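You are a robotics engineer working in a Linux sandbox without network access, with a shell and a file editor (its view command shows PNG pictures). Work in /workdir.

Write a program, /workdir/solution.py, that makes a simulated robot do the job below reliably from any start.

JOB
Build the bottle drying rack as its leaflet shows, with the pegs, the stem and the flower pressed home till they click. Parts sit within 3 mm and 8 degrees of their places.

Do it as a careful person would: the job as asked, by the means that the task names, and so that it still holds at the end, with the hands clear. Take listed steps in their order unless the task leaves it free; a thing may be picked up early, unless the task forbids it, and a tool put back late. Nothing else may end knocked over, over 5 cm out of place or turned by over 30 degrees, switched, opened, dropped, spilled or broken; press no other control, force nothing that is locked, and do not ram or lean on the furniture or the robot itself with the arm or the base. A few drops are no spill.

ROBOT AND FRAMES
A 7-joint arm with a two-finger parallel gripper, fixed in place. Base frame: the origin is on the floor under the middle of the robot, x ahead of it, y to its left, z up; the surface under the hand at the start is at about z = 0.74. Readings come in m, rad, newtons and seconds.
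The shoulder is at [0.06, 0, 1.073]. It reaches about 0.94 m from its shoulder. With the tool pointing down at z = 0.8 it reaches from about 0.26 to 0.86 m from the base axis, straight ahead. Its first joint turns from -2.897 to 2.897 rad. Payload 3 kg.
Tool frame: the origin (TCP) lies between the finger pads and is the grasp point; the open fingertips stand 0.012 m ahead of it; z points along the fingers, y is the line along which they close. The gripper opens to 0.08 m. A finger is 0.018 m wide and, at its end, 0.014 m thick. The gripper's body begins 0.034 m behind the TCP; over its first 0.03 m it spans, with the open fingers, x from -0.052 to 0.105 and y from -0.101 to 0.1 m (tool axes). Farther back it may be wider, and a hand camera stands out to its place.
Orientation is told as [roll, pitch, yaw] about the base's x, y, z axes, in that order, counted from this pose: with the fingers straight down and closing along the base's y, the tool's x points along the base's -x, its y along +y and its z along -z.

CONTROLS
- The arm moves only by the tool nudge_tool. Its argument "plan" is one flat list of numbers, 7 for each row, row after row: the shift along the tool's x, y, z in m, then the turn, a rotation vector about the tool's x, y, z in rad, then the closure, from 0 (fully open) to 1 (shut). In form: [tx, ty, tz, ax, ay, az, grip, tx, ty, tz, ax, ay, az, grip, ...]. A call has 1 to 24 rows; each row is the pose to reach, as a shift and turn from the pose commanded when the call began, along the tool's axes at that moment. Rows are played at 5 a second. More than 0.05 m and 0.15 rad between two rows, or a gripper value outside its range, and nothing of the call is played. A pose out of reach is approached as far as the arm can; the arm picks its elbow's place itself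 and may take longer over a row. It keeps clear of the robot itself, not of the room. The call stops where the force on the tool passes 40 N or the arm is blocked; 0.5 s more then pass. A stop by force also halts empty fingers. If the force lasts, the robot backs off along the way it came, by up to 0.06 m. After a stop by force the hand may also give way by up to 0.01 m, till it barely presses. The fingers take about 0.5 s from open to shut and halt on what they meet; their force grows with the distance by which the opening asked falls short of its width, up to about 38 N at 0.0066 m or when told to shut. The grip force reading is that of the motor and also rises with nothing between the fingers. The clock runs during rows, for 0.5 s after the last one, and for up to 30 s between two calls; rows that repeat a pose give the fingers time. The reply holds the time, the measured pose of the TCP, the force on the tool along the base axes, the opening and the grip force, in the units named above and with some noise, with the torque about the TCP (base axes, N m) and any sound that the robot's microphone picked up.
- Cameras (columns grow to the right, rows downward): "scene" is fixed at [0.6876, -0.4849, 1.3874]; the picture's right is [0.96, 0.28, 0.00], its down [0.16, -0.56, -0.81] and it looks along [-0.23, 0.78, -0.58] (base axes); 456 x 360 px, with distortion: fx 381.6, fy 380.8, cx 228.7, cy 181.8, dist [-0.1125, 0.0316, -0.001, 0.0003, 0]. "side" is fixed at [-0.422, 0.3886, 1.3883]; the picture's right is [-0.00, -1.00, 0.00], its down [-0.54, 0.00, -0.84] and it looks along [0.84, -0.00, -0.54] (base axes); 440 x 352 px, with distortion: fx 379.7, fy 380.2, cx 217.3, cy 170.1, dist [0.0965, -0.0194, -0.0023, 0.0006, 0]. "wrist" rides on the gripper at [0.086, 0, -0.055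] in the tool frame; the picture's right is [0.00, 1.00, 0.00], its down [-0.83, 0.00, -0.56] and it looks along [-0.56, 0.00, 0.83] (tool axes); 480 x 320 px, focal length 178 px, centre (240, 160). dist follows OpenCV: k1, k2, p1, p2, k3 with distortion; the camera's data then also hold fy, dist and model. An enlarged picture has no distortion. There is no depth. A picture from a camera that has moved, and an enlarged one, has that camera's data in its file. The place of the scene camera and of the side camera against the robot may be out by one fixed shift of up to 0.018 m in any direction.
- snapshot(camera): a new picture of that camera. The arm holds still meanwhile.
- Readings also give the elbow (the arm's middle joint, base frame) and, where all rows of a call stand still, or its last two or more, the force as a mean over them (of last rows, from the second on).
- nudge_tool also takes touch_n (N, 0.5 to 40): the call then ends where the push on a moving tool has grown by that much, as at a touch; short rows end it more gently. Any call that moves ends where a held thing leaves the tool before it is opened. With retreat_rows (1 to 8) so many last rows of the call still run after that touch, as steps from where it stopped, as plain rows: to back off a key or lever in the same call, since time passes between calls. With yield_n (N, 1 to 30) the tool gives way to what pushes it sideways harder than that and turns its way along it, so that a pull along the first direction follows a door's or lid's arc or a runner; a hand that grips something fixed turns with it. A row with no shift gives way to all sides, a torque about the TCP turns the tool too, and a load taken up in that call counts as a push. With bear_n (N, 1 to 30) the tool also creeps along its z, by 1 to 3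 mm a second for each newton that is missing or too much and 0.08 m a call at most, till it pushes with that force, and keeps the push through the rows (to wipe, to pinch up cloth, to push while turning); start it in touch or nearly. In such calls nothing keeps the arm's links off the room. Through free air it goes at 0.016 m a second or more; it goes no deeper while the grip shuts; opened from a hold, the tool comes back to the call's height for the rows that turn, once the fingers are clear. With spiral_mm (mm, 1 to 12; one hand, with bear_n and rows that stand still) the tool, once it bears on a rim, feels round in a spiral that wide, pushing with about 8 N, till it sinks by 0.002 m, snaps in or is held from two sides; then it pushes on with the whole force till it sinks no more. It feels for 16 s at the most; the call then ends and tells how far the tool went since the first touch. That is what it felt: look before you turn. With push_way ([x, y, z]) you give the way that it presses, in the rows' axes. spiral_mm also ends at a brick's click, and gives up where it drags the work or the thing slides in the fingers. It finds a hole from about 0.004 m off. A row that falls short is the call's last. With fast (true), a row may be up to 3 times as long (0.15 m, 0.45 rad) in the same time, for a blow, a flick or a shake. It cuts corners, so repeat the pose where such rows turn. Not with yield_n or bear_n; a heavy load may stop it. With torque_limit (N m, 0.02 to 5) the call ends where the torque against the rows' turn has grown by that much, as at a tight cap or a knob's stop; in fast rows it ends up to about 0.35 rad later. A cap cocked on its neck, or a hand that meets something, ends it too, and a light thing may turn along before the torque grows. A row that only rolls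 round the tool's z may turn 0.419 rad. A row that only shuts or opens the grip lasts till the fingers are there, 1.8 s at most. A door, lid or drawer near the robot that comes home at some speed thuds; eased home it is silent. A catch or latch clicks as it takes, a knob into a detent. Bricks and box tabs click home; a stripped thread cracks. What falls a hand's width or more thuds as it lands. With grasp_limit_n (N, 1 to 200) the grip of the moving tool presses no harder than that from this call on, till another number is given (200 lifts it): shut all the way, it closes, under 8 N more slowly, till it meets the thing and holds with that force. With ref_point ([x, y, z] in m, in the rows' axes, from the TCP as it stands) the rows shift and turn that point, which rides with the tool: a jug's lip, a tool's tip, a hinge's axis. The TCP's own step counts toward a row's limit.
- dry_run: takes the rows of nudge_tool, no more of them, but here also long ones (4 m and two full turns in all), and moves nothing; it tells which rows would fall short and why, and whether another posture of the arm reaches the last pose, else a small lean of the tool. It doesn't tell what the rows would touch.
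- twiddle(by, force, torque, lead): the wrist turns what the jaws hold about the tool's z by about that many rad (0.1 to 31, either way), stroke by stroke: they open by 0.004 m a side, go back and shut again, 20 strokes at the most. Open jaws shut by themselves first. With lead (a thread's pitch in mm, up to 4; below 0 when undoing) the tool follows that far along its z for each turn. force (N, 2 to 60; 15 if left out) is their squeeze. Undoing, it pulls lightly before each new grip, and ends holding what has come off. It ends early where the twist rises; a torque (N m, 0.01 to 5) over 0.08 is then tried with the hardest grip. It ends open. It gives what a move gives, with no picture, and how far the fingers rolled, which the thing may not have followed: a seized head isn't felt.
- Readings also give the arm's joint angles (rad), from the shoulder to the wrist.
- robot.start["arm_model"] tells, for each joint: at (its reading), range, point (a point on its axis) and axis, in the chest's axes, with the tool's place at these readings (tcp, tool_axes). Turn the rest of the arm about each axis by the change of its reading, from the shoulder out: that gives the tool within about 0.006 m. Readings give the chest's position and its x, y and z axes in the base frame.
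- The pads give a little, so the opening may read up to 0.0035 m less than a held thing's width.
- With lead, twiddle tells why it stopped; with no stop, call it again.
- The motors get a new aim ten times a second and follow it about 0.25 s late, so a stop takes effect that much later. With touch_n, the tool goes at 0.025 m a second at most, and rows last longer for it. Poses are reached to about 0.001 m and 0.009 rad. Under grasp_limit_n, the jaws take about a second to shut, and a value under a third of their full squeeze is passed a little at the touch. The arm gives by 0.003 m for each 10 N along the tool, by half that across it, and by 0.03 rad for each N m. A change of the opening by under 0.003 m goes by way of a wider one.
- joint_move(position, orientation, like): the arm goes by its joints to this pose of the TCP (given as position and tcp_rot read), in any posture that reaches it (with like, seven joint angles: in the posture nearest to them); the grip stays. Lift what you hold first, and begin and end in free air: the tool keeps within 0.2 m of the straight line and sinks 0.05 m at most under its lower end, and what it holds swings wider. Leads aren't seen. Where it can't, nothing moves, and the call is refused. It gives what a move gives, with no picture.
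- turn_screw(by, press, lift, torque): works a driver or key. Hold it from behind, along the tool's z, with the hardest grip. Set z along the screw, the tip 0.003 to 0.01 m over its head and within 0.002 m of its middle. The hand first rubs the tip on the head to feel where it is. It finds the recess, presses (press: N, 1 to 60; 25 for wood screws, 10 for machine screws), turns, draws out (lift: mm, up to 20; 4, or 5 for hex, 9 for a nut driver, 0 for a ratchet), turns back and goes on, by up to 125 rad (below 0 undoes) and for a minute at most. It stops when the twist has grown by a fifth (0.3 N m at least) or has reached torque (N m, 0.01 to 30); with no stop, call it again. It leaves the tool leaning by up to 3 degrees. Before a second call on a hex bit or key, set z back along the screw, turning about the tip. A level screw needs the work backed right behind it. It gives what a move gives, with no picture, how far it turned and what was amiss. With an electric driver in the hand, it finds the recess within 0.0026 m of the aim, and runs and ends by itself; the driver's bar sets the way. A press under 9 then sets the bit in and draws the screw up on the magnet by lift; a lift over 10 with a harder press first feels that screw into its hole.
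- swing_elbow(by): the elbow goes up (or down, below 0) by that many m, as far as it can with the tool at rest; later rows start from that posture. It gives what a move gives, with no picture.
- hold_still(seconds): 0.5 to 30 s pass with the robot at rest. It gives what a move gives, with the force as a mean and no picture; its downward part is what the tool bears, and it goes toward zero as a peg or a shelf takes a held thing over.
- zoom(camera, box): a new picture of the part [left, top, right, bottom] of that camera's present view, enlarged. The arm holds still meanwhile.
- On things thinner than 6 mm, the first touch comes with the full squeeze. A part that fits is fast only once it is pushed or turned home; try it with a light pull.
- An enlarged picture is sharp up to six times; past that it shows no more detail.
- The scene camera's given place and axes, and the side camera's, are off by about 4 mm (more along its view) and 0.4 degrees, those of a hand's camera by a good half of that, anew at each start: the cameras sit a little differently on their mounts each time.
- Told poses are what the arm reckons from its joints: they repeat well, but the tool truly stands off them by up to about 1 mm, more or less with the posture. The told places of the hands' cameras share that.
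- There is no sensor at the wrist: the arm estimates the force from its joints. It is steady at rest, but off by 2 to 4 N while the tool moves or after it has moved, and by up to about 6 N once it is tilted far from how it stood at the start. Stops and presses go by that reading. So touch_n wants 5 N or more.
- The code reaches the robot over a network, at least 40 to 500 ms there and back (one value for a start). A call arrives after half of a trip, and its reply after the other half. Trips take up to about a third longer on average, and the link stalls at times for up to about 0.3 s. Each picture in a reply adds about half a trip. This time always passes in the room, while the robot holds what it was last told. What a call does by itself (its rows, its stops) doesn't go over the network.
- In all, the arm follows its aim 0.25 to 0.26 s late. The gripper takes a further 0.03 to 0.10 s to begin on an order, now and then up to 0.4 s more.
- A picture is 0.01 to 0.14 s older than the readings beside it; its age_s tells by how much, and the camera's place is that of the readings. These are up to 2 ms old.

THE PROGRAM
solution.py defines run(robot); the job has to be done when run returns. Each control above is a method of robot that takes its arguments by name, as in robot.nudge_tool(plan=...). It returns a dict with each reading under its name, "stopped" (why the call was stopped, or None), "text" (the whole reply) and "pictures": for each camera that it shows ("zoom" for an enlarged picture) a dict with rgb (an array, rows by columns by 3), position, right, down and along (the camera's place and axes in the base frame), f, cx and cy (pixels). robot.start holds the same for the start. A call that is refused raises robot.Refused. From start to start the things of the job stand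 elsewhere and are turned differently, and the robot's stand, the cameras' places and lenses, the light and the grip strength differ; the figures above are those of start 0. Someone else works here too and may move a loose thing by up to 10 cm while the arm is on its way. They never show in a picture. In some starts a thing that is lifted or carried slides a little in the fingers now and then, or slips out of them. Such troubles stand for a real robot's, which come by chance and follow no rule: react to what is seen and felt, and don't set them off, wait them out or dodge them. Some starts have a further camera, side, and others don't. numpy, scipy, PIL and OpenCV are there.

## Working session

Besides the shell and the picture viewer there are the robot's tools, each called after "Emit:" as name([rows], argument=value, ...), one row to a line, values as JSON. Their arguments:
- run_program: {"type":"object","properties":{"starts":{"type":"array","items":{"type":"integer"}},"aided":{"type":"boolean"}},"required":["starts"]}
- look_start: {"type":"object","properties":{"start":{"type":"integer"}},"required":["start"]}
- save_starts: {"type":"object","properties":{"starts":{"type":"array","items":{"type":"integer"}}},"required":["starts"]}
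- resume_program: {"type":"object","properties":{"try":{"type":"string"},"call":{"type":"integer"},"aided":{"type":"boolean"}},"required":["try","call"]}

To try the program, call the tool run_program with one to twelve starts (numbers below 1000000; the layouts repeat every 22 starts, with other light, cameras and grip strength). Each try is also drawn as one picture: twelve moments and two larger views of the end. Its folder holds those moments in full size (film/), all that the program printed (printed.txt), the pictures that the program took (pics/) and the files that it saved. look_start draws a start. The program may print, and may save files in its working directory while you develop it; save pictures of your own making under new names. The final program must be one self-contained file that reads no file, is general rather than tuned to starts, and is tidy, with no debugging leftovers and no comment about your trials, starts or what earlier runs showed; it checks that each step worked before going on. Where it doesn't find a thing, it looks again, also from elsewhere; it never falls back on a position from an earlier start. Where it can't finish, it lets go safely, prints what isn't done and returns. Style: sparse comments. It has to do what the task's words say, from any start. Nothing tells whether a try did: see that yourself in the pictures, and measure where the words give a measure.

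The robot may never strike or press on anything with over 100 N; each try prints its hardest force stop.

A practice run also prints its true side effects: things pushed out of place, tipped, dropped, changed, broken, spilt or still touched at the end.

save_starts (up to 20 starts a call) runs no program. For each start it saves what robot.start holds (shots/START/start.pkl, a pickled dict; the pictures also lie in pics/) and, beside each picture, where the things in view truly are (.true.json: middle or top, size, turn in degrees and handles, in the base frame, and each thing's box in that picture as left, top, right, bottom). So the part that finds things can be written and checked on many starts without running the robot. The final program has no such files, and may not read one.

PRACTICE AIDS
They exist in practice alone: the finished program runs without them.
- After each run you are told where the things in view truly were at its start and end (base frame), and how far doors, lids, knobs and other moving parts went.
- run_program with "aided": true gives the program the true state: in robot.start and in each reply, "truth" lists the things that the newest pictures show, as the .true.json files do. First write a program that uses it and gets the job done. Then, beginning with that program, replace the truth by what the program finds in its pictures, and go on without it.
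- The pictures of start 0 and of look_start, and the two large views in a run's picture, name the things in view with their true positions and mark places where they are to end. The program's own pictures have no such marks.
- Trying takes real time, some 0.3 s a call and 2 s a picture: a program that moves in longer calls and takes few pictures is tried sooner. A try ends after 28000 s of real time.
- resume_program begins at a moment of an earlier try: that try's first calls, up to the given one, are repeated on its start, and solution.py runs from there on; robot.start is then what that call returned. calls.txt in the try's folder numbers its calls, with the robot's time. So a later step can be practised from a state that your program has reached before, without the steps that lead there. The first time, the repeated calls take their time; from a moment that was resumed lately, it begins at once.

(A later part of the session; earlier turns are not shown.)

```bash
cd /workdir && wc -l src/* && cat build.sh && cat src/a_geometry.py src/b_vision.py
```

```text
  363 src/a_geometry.py
  326 src/b_vision.py
  166 src/c_arm.py
  238 src/d_scene.py
  204 src/e_plan.py
  378 src/f_task.py
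  229 src/z_dev.py
 1904 total
#!/bin/bash
cd /workdir; cat src/[a-f]_*.py > core.py
if [ "$1" = final ]; then cp core.py solution.py; elif [ "$1" = dev ]; then cat core.py src/z_dev.py > solution.py; echo -e "$2" >> solution.py; fi
python3 -m py_compile solution.py core.py
"""Builds the bottle drying rack, guided by the hand camera and by touch."""
import contextlib
import copy
import functools
import itertools

import cv2
import numpy as np
from scipy import ndimage
from scipy.spatial import cKDTree
from scipy.spatial.transform import Rotation

norm, inv = np.linalg.norm, np.linalg.inv
X, Y, UP = np.eye(3)
TABLE = 0.74
TURN = 2 * np.pi
rng = np.random.default_rng(0)


# ---------------------------------------------------------------- poses

def unit(v):
    return v / np.maximum(norm(v, axis=-1, keepdims=True), 1e-12)


def ramp(x, low, high):
    return np.clip((x - low) / (high - low), 0, 1)


def wrap(angle):
    return (angle + np.pi) % TURN - np.pi


def rot(v):
    return Rotation.from_rotvec(v).as_matrix()


def rotvec(R):
    return Rotation.from_matrix(R).as_rotvec()


def pose(R=np.eye(3), p=(0, 0, 0)):
    T = np.eye(4)
    T[:3, :3], T[:3, 3] = R, p
    return T


def shift(v):
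    return pose(p=v)


def spin(angle, axis=UP):
    return pose(rot(axis * angle))


def raised(T, height):
    return shift(UP * height) @ T


def backed(tool, distance):
    return tool @ shift(-UP * distance)


def twist(x):
    return pose(rot(x[3:6]), x[:3])


def apply(T, points):
    return points @ T[:3, :3].T + T[:3, 3]


def heading(v):
    return np.arctan2(v[1], v[0])


def lean(T):
    return np.arccos(np.clip(T[2, 2], -1, 1))


def circle(angles):
    return np.stack([np.cos(angles), np.sin(angles), np.zeros_like(angles)], -1)


def grid(low, high, step):
    axes = [np.arange(a, b + 1e-9, step) for a, b in zip(low, high)]
    return np.stack(np.meshgrid(*axes, indexing='ij'), -1).reshape(-1, len(axes))


def thin(points, count):
    return points[rng.permutation(len(points))[:count]]


def near(points, centre, radius):
    return points[norm(points[:, :2] - centre[:2], axis=1) < radius]


def joined(clouds):
    return np.concatenate([np.zeros((0, 3)), *clouds])


def pointing_down(point, yaw=0., pitch=0.):
    """Tool pose; the camera looks along the yaw, and a positive pitch raises it."""
    return pose(rot(UP * yaw) @ rot(Y * (np.pi + pitch)), point)


# ---------------------------------------------------------------- shapes
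# An outline is a list of (points, tangents, outward normals) as seen from an eye.

def flanks(a, b, radius, eye):
    axis = unit(b - a)
    toward = eye - a - axis * ((eye - a) @ axis)
    sine = min(radius / max(norm(toward), 1e-9), 0.999)
    count = int(np.clip(norm(b - a) / 0.003, 2, 20))
    line = a + np.outer((np.arange(count) + 0.5) / count, b - a)
    sides = [unit(toward) * sine + side * np.cross(axis, unit(toward)) * np.sqrt(1 - sine ** 2)
             for side in (1, -1)]
    return [(line + radius * n, np.tile(axis, (count, 1)), np.tile(n, (count, 1))) for n in sides]


class Rod:
    def __init__(self, a, b, radius):
        self.a, self.b, self.radius = np.array(a, float), np.array(b, float), radius

    def distance(self, points, hollow=False):
        along = self.b - self.a
        t = np.clip((points - self.a) @ along / (along @ along), 0, 1)
        return norm(points - self.a - t[..., None] * along, axis=-1) - self.radius

    def outline(self, eye):
        return flanks(self.a, self.b, self.radius, eye)


class Tube:
    def __init__(self, low, high, radius, bore=0., chamfer=0., at=(0, 0)):
        self.a, self.b = np.r_[at, low], np.r_[at, high]
        self.radius, self.bore, self.chamfer = radius, bore, chamfer

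    def distance(self, points, hollow=False):
        r = norm(points[..., :2] - self.a[:2], axis=-1)
        across = r - self.radius
        if hollow and self.bore:
            across = np.maximum(across, self.bore + self.chamfer - r)
        return np.maximum(across, np.maximum(self.a[2] - points[..., 2], points[..., 2] - self.b[2]))

    def outline(self, eye):
        out = circle(np.linspace(0, TURN, 20 if self.radius < 0.02 else 48, endpoint=False))
        along = np.cross(UP, out)
        curves = flanks(self.a, self.b, self.radius, eye)
        for end, inward in ((self.a, UP), (self.b, -UP)):
            curves.append((end + self.radius * out, along, out))
            if self.bore and (end - eye) @ inward > 0:
                curves.append((end + inward * self.chamfer + self.bore * out, along, -out))
        return curves


class Egg:
    def __init__(self, centre, radii, yaw=0.):
        self.centre, self.axes = np.array(centre, float), rot(UP * yaw) * radii
        self.inverse = inv(self.axes)

    def distance(self, points, hollow=False):
        q = (points - self.centre) @ self.inverse.T
        return (norm(q, axis=-1) - 1) / np.maximum(norm(unit(q) @ self.inverse, axis=-1), 100)

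    def outline(self, eye):
        w = self.inverse @ (eye - self.centre)
        u = unit(np.cross(w, [0.3, 0.9, 0.1]))
        basis = np.array([u, np.cross(unit(w), u), unit(w)])
        out = circle(np.linspace(0, TURN, 20, endpoint=False))
        sine = min(1 / norm(w), 0.999)
        q = (out * np.sqrt(1 - sine ** 2) + UP * sine) @ basis
        along = np.cross(UP, out) @ basis
        return [(self.centre + q @ self.axes.T, unit(along @ self.axes.T), unit(q @ self.inverse))]


PINK, GREEN, YELLOW, PALE, BRIGHT = range(5)


class Shape:
    """Coloured solids in the thing's own frame: origin at its foot, z up.

    `fold` is its symmetry about z, 0 for a round thing.
    """

    def __init__(self, name, solids, fold, size):
        self.name, self.solids, self.fold = name, solids, fold
        self.colour = solids[0][0]
        size = np.array(size)
        step = max(0.002, (np.prod(size + 0.03) / 1e5) ** (1 / 3))
        points = grid(-size * [0.5, 0.5, 0] - 0.016, size * [0.5, 0.5, 1] + 0.016, step)
        points += rng.uniform(-0.5, 0.5, points.shape) * step
        each = np.array([solid.distance(points) for _, solid in solids])
        depth = each.min(0)
        tagged = np.c_[points, np.array([colour for colour, _ in solids])[each.argmin(0)]]
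        self.inside = thin(tagged[(depth < -0.0015) & (depth > -0.005)], 100)
        self.around = thin(tagged[(depth > 0.008) & (depth < 0.015) & (points[:, 2] > 0)], 100)
        skin = points[abs(depth) < step / 2]
        self.skin = skin[np.unique(np.round(skin / 0.005), axis=0, return_index=True)[1]]
        self.middle = UP * size[2] / 2
        self.height = size[2]

    def distance(self, points, hollow=False):
        return np.min([solid.distance(points, hollow) for _, solid in self.solids], axis=0)

    def outline(self, eye):
        """Points of the edges that the eye sees, with tangents, normals and colours."""
        curves = [(*curve, np.full(len(curve[0]), colour))
                  for colour, solid in self.solids for curve in solid.outline(eye)]
        points, along, out, colours = map(np.concatenate, zip(*curves))
        rays = points[:, None] + unit(eye - points)[:, None] * np.r_[0, np.geomspace(6e-4, 0.09, 28)][:, None]
        seen = self.distance(rays, hollow=True).min(1) > -0.0002
        return points[seen], along[seen], out[seen], colours[seen]

    def turns(self, step):
        span = TURN / max(self.fold, 1)
        return np.linspace(0, span, max(1, round(span / step)) if self.fold else 1, endpoint=False)

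    def symmetries(self):
        count = self.fold or 36
        return [spin(i * TURN / count) for i in range(count)]

    def attitudes(self, tilts, ways, supports):
        """How it may have fallen, resting at these heights over the table."""
        turned = [spin(way) @ spin(tilt, Y) @ spin(roll) for tilt in tilts for way in ways for roll in self.turns(0.5)]
        return [raised(T, TABLE + support - apply(T, self.skin)[:, 2].min()) for T in turned for support in supports]


def painted(colour, *solids):
    return [(colour, solid) for solid in solids]


def hoop_shape():
    bend = [(0, 0.013 + 0.02 * np.cos(a), 0.052 + 0.02 * np.sin(a)) for a in np.linspace(0, TURN / 4, 5)]
    half = np.array([(0, 0.033, 0.004), *bend])
    line = np.r_[half, half[::-1] * [1, -1, 1]]
    solids = [Rod(a, b, 0.004) for a, b in zip(line, line[1:])] + [Egg(line[i], 0.004) for i in (0, -1)]
    return Shape('hoop', painted(PINK, *solids), 2, (0.008, 0.074, 0.076))


def peg_shape(name, colour, height):
    ball = UP * (height - 0.007)
    solids = Tube(0, 0.012, 0.0055), Tube(0.012, 0.0155, 0.0095), Rod(UP * 0.019, ball, 0.0062), Egg(ball, 0.007)
    return Shape(name, painted(colour, *solids), 0, (0.019, 0.019, height))


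def ring_shape(name, colour, reach):
    solids = [Tube(0, 0.026, 0.0125, 0.0065)]
    for out in circle((np.arange(4) + 0.5) * TURN / 4):
        elbow, tip = out * (reach - 0.008) + UP * 0.014, out * reach + UP * 0.032
        solids += [Rod(out * 0.012 + UP * 0.0076, elbow, 0.0029), Rod(elbow, tip, 0.0029), Egg(tip, 0.0035)]
    return Shape(name, painted(colour, *solids), 4, (1.6 * reach, 1.6 * reach, 0.035))


def flower_shape():
    petals = [Egg(circle(a) * 0.0131 + UP * 0.017, (0.0089, 0.0074, 0.003), a) for a in np.arange(5) * TURN / 5]
    solids = painted(PINK, Tube(0, 0.016, 0.0123), *petals) + painted(YELLOW, Egg(UP * 0.02, (0.008, 0.008, 0.0037)))
    return Shape('flower', solids, 5, (0.044, 0.044, 0.024))


HOOP_SEATS = [(-0.0165 - 0.03 * i, -0.0485) for i in range(5)]
SHORT_SEATS = [(0.063, y) for y in (-0.065, 0, 0.065)]
TALL_SEATS = [(0.128, y) for y in (-0.065, 0, 0.065)]
STEM_SEAT, POT_SEAT = (-0.107, 0.051), (-0.017, 0.0545)
PLATE, SOCKET_TOP = 0.0198, 0.033


def base_shape():
    def sockets(colour, seats, radius, bore):
        return painted(colour, *[Tube(PLATE, SOCKET_TOP, radius, bore, 0.0015, seat) for seat in seats])

    legs = [(x, y + side) for x, y in HOOP_SEATS for side in (-0.033, 0.033)]
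    solids = (sockets(PINK, legs, 0.0082, 0.0044) + sockets(YELLOW, SHORT_SEATS, 0.0098, 0.006)
              + sockets(GREEN, TALL_SEATS, 0.0098, 0.006) + sockets(PALE, [STEM_SEAT], 0.0098, 0.006)
              + painted(PALE, Tube(PLATE, 0.029, 0.0315, 0.0278, 0.0015, POT_SEAT)))
    shape = Shape('base', solids, 1, (0.32, 0.2, SOCKET_TOP))
    shape.skin = np.r_[shape.skin, grid((-0.16, -0.1, PLATE), (0.16, 0.1, PLATE), 0.01)]
    return shape


def pot_shape():
    shape = Shape('pot', painted(PALE, Tube(0, 0.08, 0.027, 0.024)), 0, (0.054, 0.054, 0.08))
    out = circle(np.arange(40) * TURN / 40)
    rim, within, without = (np.c_[out * radius + UP * 0.08, np.full(40, BRIGHT)] for radius in (0.0255, 0.017, 0.035))
    shape.inside = np.r_[shape.inside[:40], rim, rim]
    shape.around = np.r_[shape.around[:40], within, without]
    return shape


BASE = base_shape()
HOOP = hoop_shape()
POT = pot_shape()
SHORT = peg_shape('short peg', YELLOW, 0.084)
TALL = peg_shape('tall peg', GREEN, 0.129)
STEM = Shape('stem', painted(PALE, Tube(0, 0.012, 0.0055), Tube(0.012, 0.084, 0.009), Tube(0.084, 0.188, 0.0058)),
             0, (0.018, 0.018, 0.189))
WIDE = ring_shape('wide ring', GREEN, 0.044)
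SLEEVE = Shape('sleeve', painted(PALE, Tube(0, 0.04, 0.0104, 0.0062, 0.001)), 0, (0.021, 0.021, 0.04))
NARROW = ring_shape('narrow ring', YELLOW, 0.033)
FLOWER = flower_shape()


def leaflet_shape():
    def sheet(low, high, step):
        across, up = grid(low, high, step).T
        return np.c_[up * np.sin(0.52), across, 0.006 + up * np.cos(0.52)]

    edge = sheet((-0.21, 0), (0.21, 0.297), 0.003)[[0, 99, -1, -100, 0]]
    shape = Shape('leaflet', painted(PALE, *[Rod(a, b, 0.0005) for a, b in zip(edge, edge[1:])]), 1, (0.3, 0.42, 0.27))
    rim = np.r_[grid((-0.03, -0.21, 0.006), (-0.015, 0.21, 0.006), 0.015),
                sheet((-0.235, 0), (-0.235, 0.1), 0.005), sheet((0.235, 0), (0.235, 0.1), 0.005)]
    face = thin(sheet((-0.2, 0.01), (0.2, 0.16), 0.025), 100)
    shape.inside, shape.around = (np.c_[points, np.full(len(points), PALE)] for points in (face, rim))
    shape.skin = sheet((-0.21, 0), (0.21, 0.3), 0.012)
    return shape


LEAFLET = leaflet_shape()


class Thing:
    def __init__(self, shape, T):
        self.shape, self.pose = shape, T

    @property
    def skin(self):
        return apply(self.pose, self.shape.skin)

    @property
    def middle(self):
        return apply(self.pose, self.shape.middle)

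    @property
    def surroundings(self):
        return self.middle + circle(np.arange(8) * TURN / 8) * (0.035 + 0.6 * self.shape.height)


def box(x, y, z):
    return np.array([x, y, z], float).T


MOUNT = pose(np.array([[0, -0.827, -0.562], [1, 0, 0], [0, -0.562, 0.827]]), (0.086, 0, -0.055))
FINGER = ((0, 0.015), (-0.012, 0.012)), ((0.002, 0.021), (-0.022, -0.01)), ((0.004, 0.028), (-0.036, -0.02))


def hand_boxes(opening):
    """Fingers first, then the body, the camera and the flange, in the tool frame."""
    fingers = [box((-0.0095, 0.0095), sorted(side * (opening / 2 + np.array(y))), z)
               for side in (1, -1) for y, z in FINGER]
    return fingers + [box((-0.023, 0.023), (-0.102, 0.102), (-0.06, -0.034)),
                      box((-0.032, 0.032), (-0.104, 0.104), (-0.11, -0.055)),
                      box((-0.052, -0.02), (-0.017, 0.017), (-0.11, -0.045)),
                      box((0.066, 0.113), (-0.019, 0.019), (-0.09, -0.043)),
                      box((-0.05, 0.09), (-0.045, 0.045), (-0.16, -0.085))]


def box_distance(boxes, points):
    boxes = np.array(boxes)
    q = np.maximum(boxes[:, 0] - points[..., None, :], points[..., None, :] - boxes[:, 1])
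    return (norm(np.maximum(q, 0), axis=-1) + np.minimum(q.max(-1), 0)).min(-1)


def corners(block):
    return block[grid((0, 0, 0), (1, 1, 1), 1).astype(int), np.arange(3)]


# ---------------------------------------------------------------- vision

def disc(radius):
    return cv2.getStructuringElement(cv2.MORPH_ELLIPSE, (2 * radius + 1,) * 2)


def peaks(image, apart, count):
    found = np.argwhere((image == ndimage.maximum_filter(image, apart)) & (image > 0.04))
    return sorted(map(tuple, found), key=lambda peak: -image[peak])[:count]


class Camera:
    """What is learnt about the hand camera: its true place on the mount, and its colour cast."""

    def __init__(self, picture):
        self.f, self.size = picture['f'], np.array(picture['rgb'].shape[1::-1])
        self.mount = np.eye(4)
        self.grey = np.array([1.07, 1, 0.92])

    def box_around(self, points):
        """The part of the picture that holds the points, given in the tool frame."""
        q = apply(inv(MOUNT), points)
        pixels = np.clip(q[:, :2] / np.maximum(q[:, 2:], 0.01) * self.f + self.size / 2, 0, self.size)
        half = self.size / 2 * np.clip(((np.ptp(pixels, axis=0) + 16) / self.size).max(), 1 / 6, 0.98)
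< truncated lines 403-428 >
...b - 2.2 * a, 0.05, 0.35) * ramp(b, 0.3, 0.6) * ramp(a, -0.2, -0.08)
        pale = ramp(a + b, -0.24, -0.12) * ramp(a + b, 0.42, 0.24) * ramp(abs(a - b), 0.25, 0.12)
        ridge = cv2.morphologyEx(log[..., 1], cv2.MORPH_TOPHAT, disc(3))
        self.colours = np.dstack([pink, green, yellow, pale, cv2.dilate(pale * ramp(ridge, 0.06, 0.2), disc(1))])
        wood = (a + b > 0.3) & (a > 0.03) & (b > a - 0.06) & (yellow < 0.5)
        self.bare = wood | ((a + b < -0.17) & (abs(a - b) < 0.16))

    @property
    def frame(self):
        return self.told @ self.camera.mount

    def project(self, points, mount=None):
        """Pixels of the points, and how many pixels a metre spans there."""
        q = apply(inv(self.frame if mount is None else self.told @ mount), points)
        scale = self.f / np.maximum(q[..., 2], 0.005)
        return q[..., :2] * scale[..., None] + self.centre, scale

    def without(self, points):
        """The view with the surfaces that the points stand for left out."""
        view = copy.copy(self)
        view.clear = self.clear.copy()
        for pixel, scale in zip(*self.project(points)):
            if scale < self.f / 0.03:
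                cv2.circle(view.clear, np.round(pixel).astype(int).tolist(), int(0.004 * scale + 1), 0, -1)
        return view

    def against(self, plate):
        """The view in which, on the grey plate that the points cover, only what is brighter counts as pale."""
        view, (pixels, scale) = copy.copy(self), self.project(plate)
        pixels = pixels[scale < self.f / 0.05]
        seen = self.sample(self.clear, pixels) > 0.99
        if seen.sum() > 10:
            green = self.rgb[..., 1]
            grey = ramp(green / np.median(self.sample(green, pixels[seen])), 1.22, 1.08)
            view.colours = self.colours.copy()
            view.colours[..., PALE] *= 1 - grey * cv2.fillConvexPoly(0 * grey, cv2.convexHull(np.int32(pixels)), 1)
        return view

    def since(self, earlier):
        """The view with colours only where it differs from an earlier one from about the same place."""
        view, table = copy.copy(self), shift(UP * TABLE)
        H = self.homography(table) @ inv(earlier.homography(table))
        before, clear = (cv2.warpPerspective(image, H, self.clear.shape[::-1]) for image in (earlier.rgb, earlier.clear))
        now, then = (np.log(cv2.GaussianBlur(image, (0, 0), 0.8) + 5) for image in (self.rgb, before))
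        now -= np.median(now - then, axis=(0, 1))
        change = np.maximum(now - cv2.dilate(then, disc(1)), cv2.erode(then, disc(1)) - now).max(-1)
        view.colours = self.colours * ramp(change, 0.03, 0.09)[..., None]
        view.clear = self.clear * cv2.erode(clear, disc(2))
        return view

    def sample(self, image, pixels, how=cv2.INTER_LINEAR):
        flat = np.clip(pixels, -50, 3000).reshape(-1, 2).astype(np.float32)
        rows = np.resize(flat, (len(flat) // 256 + 1, 256, 2))
        values = cv2.remap(image, rows, None, how).reshape(-1, *image.shape[2:])
        return values[:len(flat)].reshape(*pixels.shape[:-1], *image.shape[2:])

    def homography(self, plane):
        K = np.array([[self.f, 0, self.centre[0]], [0, self.f, self.centre[1]], [0, 0, 1]])
        return K @ (inv(self.frame) @ plane)[:3, [0, 1, 3]]

    def warp(self, image, plane, size):
        """The image as it falls on a plane, whose pose is scaled to cells."""
        H = self.homography(plane)
        ahead = H[2, 0] * np.arange(size[0]) + H[2, 1] * np.arange(size[1])[:, None] + H[2, 2] > 0.02
        flat = cv2.warpPerspective(image, H, size, flags=cv2.INTER_LINEAR | cv2.WARP_INVERSE_MAP)
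        flat[~ahead] = 0
        return flat


class Volume:
    """For the space over a rectangle of the table: how far the views agree on each colour."""
    STEP, RISE, MARGIN = 0.003, 0.004, 0.26

    def __init__(self, views, centre, size, allowed=True):
        self.views, self.centre, self.size, self.allowed, self.levels = views, centre, size, allowed, {}
        self.cells = tuple(int(side / self.STEP) for side in size)
        self.frame = centre @ shift([-size[0] / 2, -size[1] / 2, -centre[2, 3]])

    def plane(self, height):
        return self.frame @ pose(np.diag([self.STEP, self.STEP, 1]), UP * height)

    def places(self, mask):
        j, i = np.nonzero(mask)
        return apply(self.plane(0), np.c_[i, j, 0 * i])

    def table(self):
        """The cells where the table was seen bare, with the gaps that small things leave filled in."""
        bare = sum(view.warp(cv2.erode(view.bare * view.clear, disc(1)), self.plane(TABLE), self.cells)
                   for view in self.views)
        bare = cv2.morphologyEx(np.uint8(bare > 0.8), cv2.MORPH_OPEN, disc(1))
        patches = ndimage.label(cv2.morphologyEx(bare, cv2.MORPH_CLOSE, disc(3)))[0]
        largest = patches == 1 + np.bincount(patches.ravel(), minlength=2)[1:].argmax()
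        return cv2.morphologyEx(np.uint8(largest), cv2.MORPH_CLOSE, disc(14))

    def clearance(self, points):
        """How far the points are from anything that stands on the table."""
        bare, seen = (sum(view.warp(image(view), self.plane(TABLE), self.cells) for view in self.views)
                      for image in (lambda view: view.bare * view.clear, lambda view: view.clear))
        free = cv2.morphologyEx(np.uint8(bare > 0.7 * seen + 0.1), cv2.MORPH_CLOSE, disc(1))
        return cKDTree(self.places(1 - free)[:, :2]).query(points[:, :2])[0]

    def level(self, k):
        if k not in self.levels:
            plane = self.plane(k * self.RISE)
            total = sum(view.warp(view.colours * view.clear[..., None], plane, self.cells) for view in self.views)
            seen = sum(view.warp(view.clear, plane, self.cells) for view in self.views)
            level = (total / np.maximum(seen, 1.4)[..., None]) ** 2
            pad = round(self.MARGIN / self.STEP)
            self.levels[k] = np.pad(np.uint8(level * 255).transpose(2, 0, 1), ((0, 0), (pad, pad), (pad, pad)))
        return self.levels[k]

    def blobs(self, colour, count):
        """The points where the views agree most on the colour."""
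        pad, layers = round(self.MARGIN / self.STEP), np.arange(1, 30) + round(TABLE / self.RISE)
        stack = np.array([self.level(k)[colour, pad:-pad, pad:-pad] for k in layers], np.float32)
        stack = ndimage.gaussian_filter(stack, (0.7, 1.5, 1.5)) * self.allowed / 255
        best, which = stack.max(0), stack.argmax(0)
        return [apply(self.plane(layers[which[j, i]] * self.RISE), np.array([i, j, 0]))
                for j, i in peaks(best, 15, count)]

    def cover(self, points, T):
        """For each place on the table, the share of the tagged points that meet their colour."""
        total = np.zeros(self.cells[::-1], np.uint16)
        q = apply(T, points[:, :3])
        cells = np.round((q + [self.MARGIN, self.MARGIN, 0]) / [self.STEP, self.STEP, self.RISE]).astype(int)
        for (i, j, k), colour in zip(cells, points[:, 3].astype(int)):
            total += self.level(k)[colour, j:j + self.cells[1], i:i + self.cells[0]]
        return total / (255. * len(points))

    def scan(self, shape, attitudes, count):
        """The best places for the shape in any of the attitudes, as (score, pose)."""
        best, which = np.zeros(self.cells[::-1]), np.zeros(self.cells[::-1], int)
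        for index, T in enumerate(attitudes):
            score = (self.cover(shape.inside, T) - self.cover(shape.around, T)) * self.allowed
            which[score > best] = index
            best = np.maximum(best, score)
        return [(best[j, i], self.frame @ shift([i * self.STEP, j * self.STEP, 0]) @ attitudes[which[j, i]])
                for j, i in peaks(best, 9, count)]


def hidden(points, eye, blockers):
    """Which of the points lie behind the blockers' points, seen from the eye."""
    if not len(blockers):
        return np.zeros(len(points), bool)
    gap, nearest = cKDTree(unit(blockers - eye)).query(unit(points - eye), 6)
    ranges = np.r_[norm(blockers - eye, axis=1), np.inf][nearest]
    return ((gap * ranges < 0.004) & (ranges < norm(points - eye, axis=1)[:, None] - 0.003)).any(1)


def presence(thing, view, blockers):
    """How much of the thing's colour the view shows at its place; 1 if it cannot tell."""
    points, colours = apply(thing.pose, thing.shape.inside[:, :3]), thing.shape.inside[:, 3].astype(int)
    pixels = view.project(points)[0]
    seen = (view.sample(view.clear, pixels) > 0.99) & ~hidden(points, view.frame[:3, 3], blockers)
    match = view.sample(view.colours, pixels)[np.arange(len(points)), colours]
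    return match[seen].mean() if seen.mean() > 0.5 else 1.


class Trace:
    """A shape's outline in one view, with the picture's edges that lie within reach across it."""

    def __init__(self, shape, T, view, mount, reach, blockers):
        self.view = view
        eye = (view.told @ mount)[:3, 3]
        points, along, out, colours = shape.outline(apply(inv(T), eye))
        pixels, scale = view.project(apply(T, points), mount)
        keep = (view.sample(view.clear, pixels) > 0.99) & ~hidden(apply(T, points), eye, blockers)
        self.points, self.pixels, self.scale = points[keep], pixels[keep], scale[keep]
        tangent, outward = (view.project(apply(T, self.points + 1e-4 * d[keep]), mount)[0] - self.pixels
                            for d in (along, out))
        normal = unit(tangent)[:, ::-1] * [1, -1]
        self.normal = normal * np.where((normal * outward).sum(1, keepdims=True) < 0, -1, 1)
        self.gaps, self.weights = self.edges(reach, colours[keep])

    def edges(self, reach, colours):
        view, normal = self.view, self.normal[:, None]
        steps = np.linspace(-1, 1, 49) * np.maximum(reach, 2.5 / self.scale)[:, None]
        pixels = self.pixels[:, None] + normal * (steps * self.scale[:, None])[..., None]
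        gx, gy = (view.sample(slope, pixels, cv2.INTER_CUBIC) for slope in view.slopes)
        nx, ny = normal[..., :1], normal[..., 1:]
        strength = norm(gx * nx + gy * ny, axis=-1) - 0.7 * norm(gy * nx - gx * ny, axis=-1)
        own = view.sample(view.colours, pixels - 2.5 * normal)[np.arange(len(colours)), :, colours]
        peak = (strength >= ndimage.maximum_filter1d(strength, 5, axis=1)) & (strength > 0.25)
        peak[:, [0, -1]] = False
        weight = peak * strength / (abs(strength) + 1.2) * (0.15 + 0.85 * own) * view.sample(view.clear, pixels)
        best = np.argsort(-weight, axis=1)[:, :3]
        return np.take_along_axis(steps, best, 1), np.take_along_axis(weight, best, 1)

    def moved(self, T, mount):
        pixels = self.view.project(apply(T, self.points), mount)[0]
        return ((pixels - self.pixels) * self.normal).sum(1) / self.scale


def align(shape, views, place, size, reaches, blockers=()):
    """Lays the shape's outline on the pictures' edges.

    place(x) gives the shape's pose and the camera's mount; x has a standard normal prior.
    Returns x and the share of the outline that found its edge.
    """
    x = np.zeros(size)
    for reach in reaches:
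        T, mount = place(x)
        traces = [Trace(shape, T, view, mount, reach, blockers) for view in views]
        gaps, weights, scale = (np.concatenate([getattr(t, name) for t in traces])
                                for name in ('gaps', 'weights', 'scale'))
        if len(gaps) < 15:
            return x, 0.
        J = np.array([np.concatenate([t.moved(*place(x + 1e-3 * e)) for t in traces]) for e in np.eye(size)]).T / 1e-3
        noise = np.hypot(0.00015, 0.5 / scale)[:, None]
        step = search(x, J, gaps, weights, reach) if reach > 0.002 else np.zeros(size)
        for width in np.geomspace(reach / 3, reach / 6, 5):
            misfit = gaps - (J @ step)[:, None]
            spread = np.hypot(width, noise)
            match = weights * np.exp(-0.5 * (misfit / spread) ** 2)
            trust = 0.3 * match * match / (match.sum(1, keepdims=True) + 0.05) / spread ** 2
            step = np.linalg.solve(J.T * trust.sum(1) @ J + np.eye(size), J.T @ (trust * gaps).sum(1) - x)
        x = x + step
    return x, (weights * np.exp(-0.5 * (misfit / (2.5 * noise)) ** 2)).max(1).mean()


def search(x, J, gaps, weights, reach):
    """The step that brings most of the outline onto edges, by a random search that narrows."""
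    some = rng.permutation(len(J))[:400]
    J, gaps, weights = (a[some].astype(np.float32) for a in (J, gaps, weights))
    spread = inv(J.T @ J / (len(J) * (0.5 * reach) ** 2) + np.eye(len(x)))
    steps = np.zeros((1, len(x)))
    for width in reach * np.array([0.25, 0.2, 0.15, 0.12, 0.1]):
        noise = rng.multivariate_normal(np.zeros(len(x)), spread, 300)
        steps = np.r_[steps, steps[rng.integers(len(steps), size=300)] + noise]
        misfit = gaps - (steps.astype(np.float32) @ J.T)[..., None]
        score = 100 * (weights * np.exp(-0.5 * (misfit / np.float32(width)) ** 2)).max(2).mean(1)
        steps = steps[np.argsort(0.5 * ((x + steps) ** 2).sum(1) - score)[:20]]
        spread = spread * 0.4
    return steps[0]


def fit(shape, T, views, spread, reach, blockers=(), pivot=None):
    """Refines a pose; spread is its doubt as shift and turn along the pivot's axes."""
    pivot = shift(T[:3, 3]) if pivot is None else pivot
    rest = inv(pivot) @ T

    def place(x):
        return pivot @ twist(x * spread) @ rest, views[0].camera.mount

    x, quality = align(shape, views, place, 6, [reach, reach / 2, 0.001, 0.0007], blockers)
    return place(x)[0], quality


def locate(shape, T, views, spread, blockers=(), pivot=None, free=1):
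    """Like fit, but while the match is poor it searches further and further off along the free axes."""
    spread = np.array(spread)
    best = fit(shape, T, views, spread, 0.003, blockers, pivot)
    for wider, reach in ((2, 0.007), (5, 0.014), (5, 0.024)):
        if best[1] < 0.6:
            rough = fit(shape, T, views, spread * (1 + wider * np.array(free)), reach, blockers, pivot)[0]
            found = fit(shape, rough, views, spread, 0.003, blockers, pivot)
            best = found if found[1] > best[1] + 0.09 else best
    return best


def calibrate(camera, base, views):
    """Finds the base and the camera's true place on its mount together."""
    start, base = camera.mount, shift([*base[:2, 3], TABLE]) @ spin(heading(base[:3, 0]))

    def place(x):
        return (base @ twist(x[:6] * [0.005, 0.005, 0, 0.002, 0.002, 0.03]),
                start @ twist(x[6:] * [0.003, 0.003, 0.003, 0.004, 0.004, 0.004]))

    base, camera.mount = place(align(BASE, views, place, 12, [0.008, 0.005, 0.0025, 0.0012, 0.0008])[0])
    plate = apply(base, grid((0.015, -0.07, PLATE), (0.035, 0.0, PLATE), 0.01))
    greys = np.concatenate([view.sample(view.rgb, view.project(plate)[0]) for view in views])
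    greys = greys[(greys.min(1) > 30) & (greys.max(1) < 250)]
    if len(greys) > 10:
        camera.grey = np.median(greys / greys[:, 1:2], axis=0)
    return base
```

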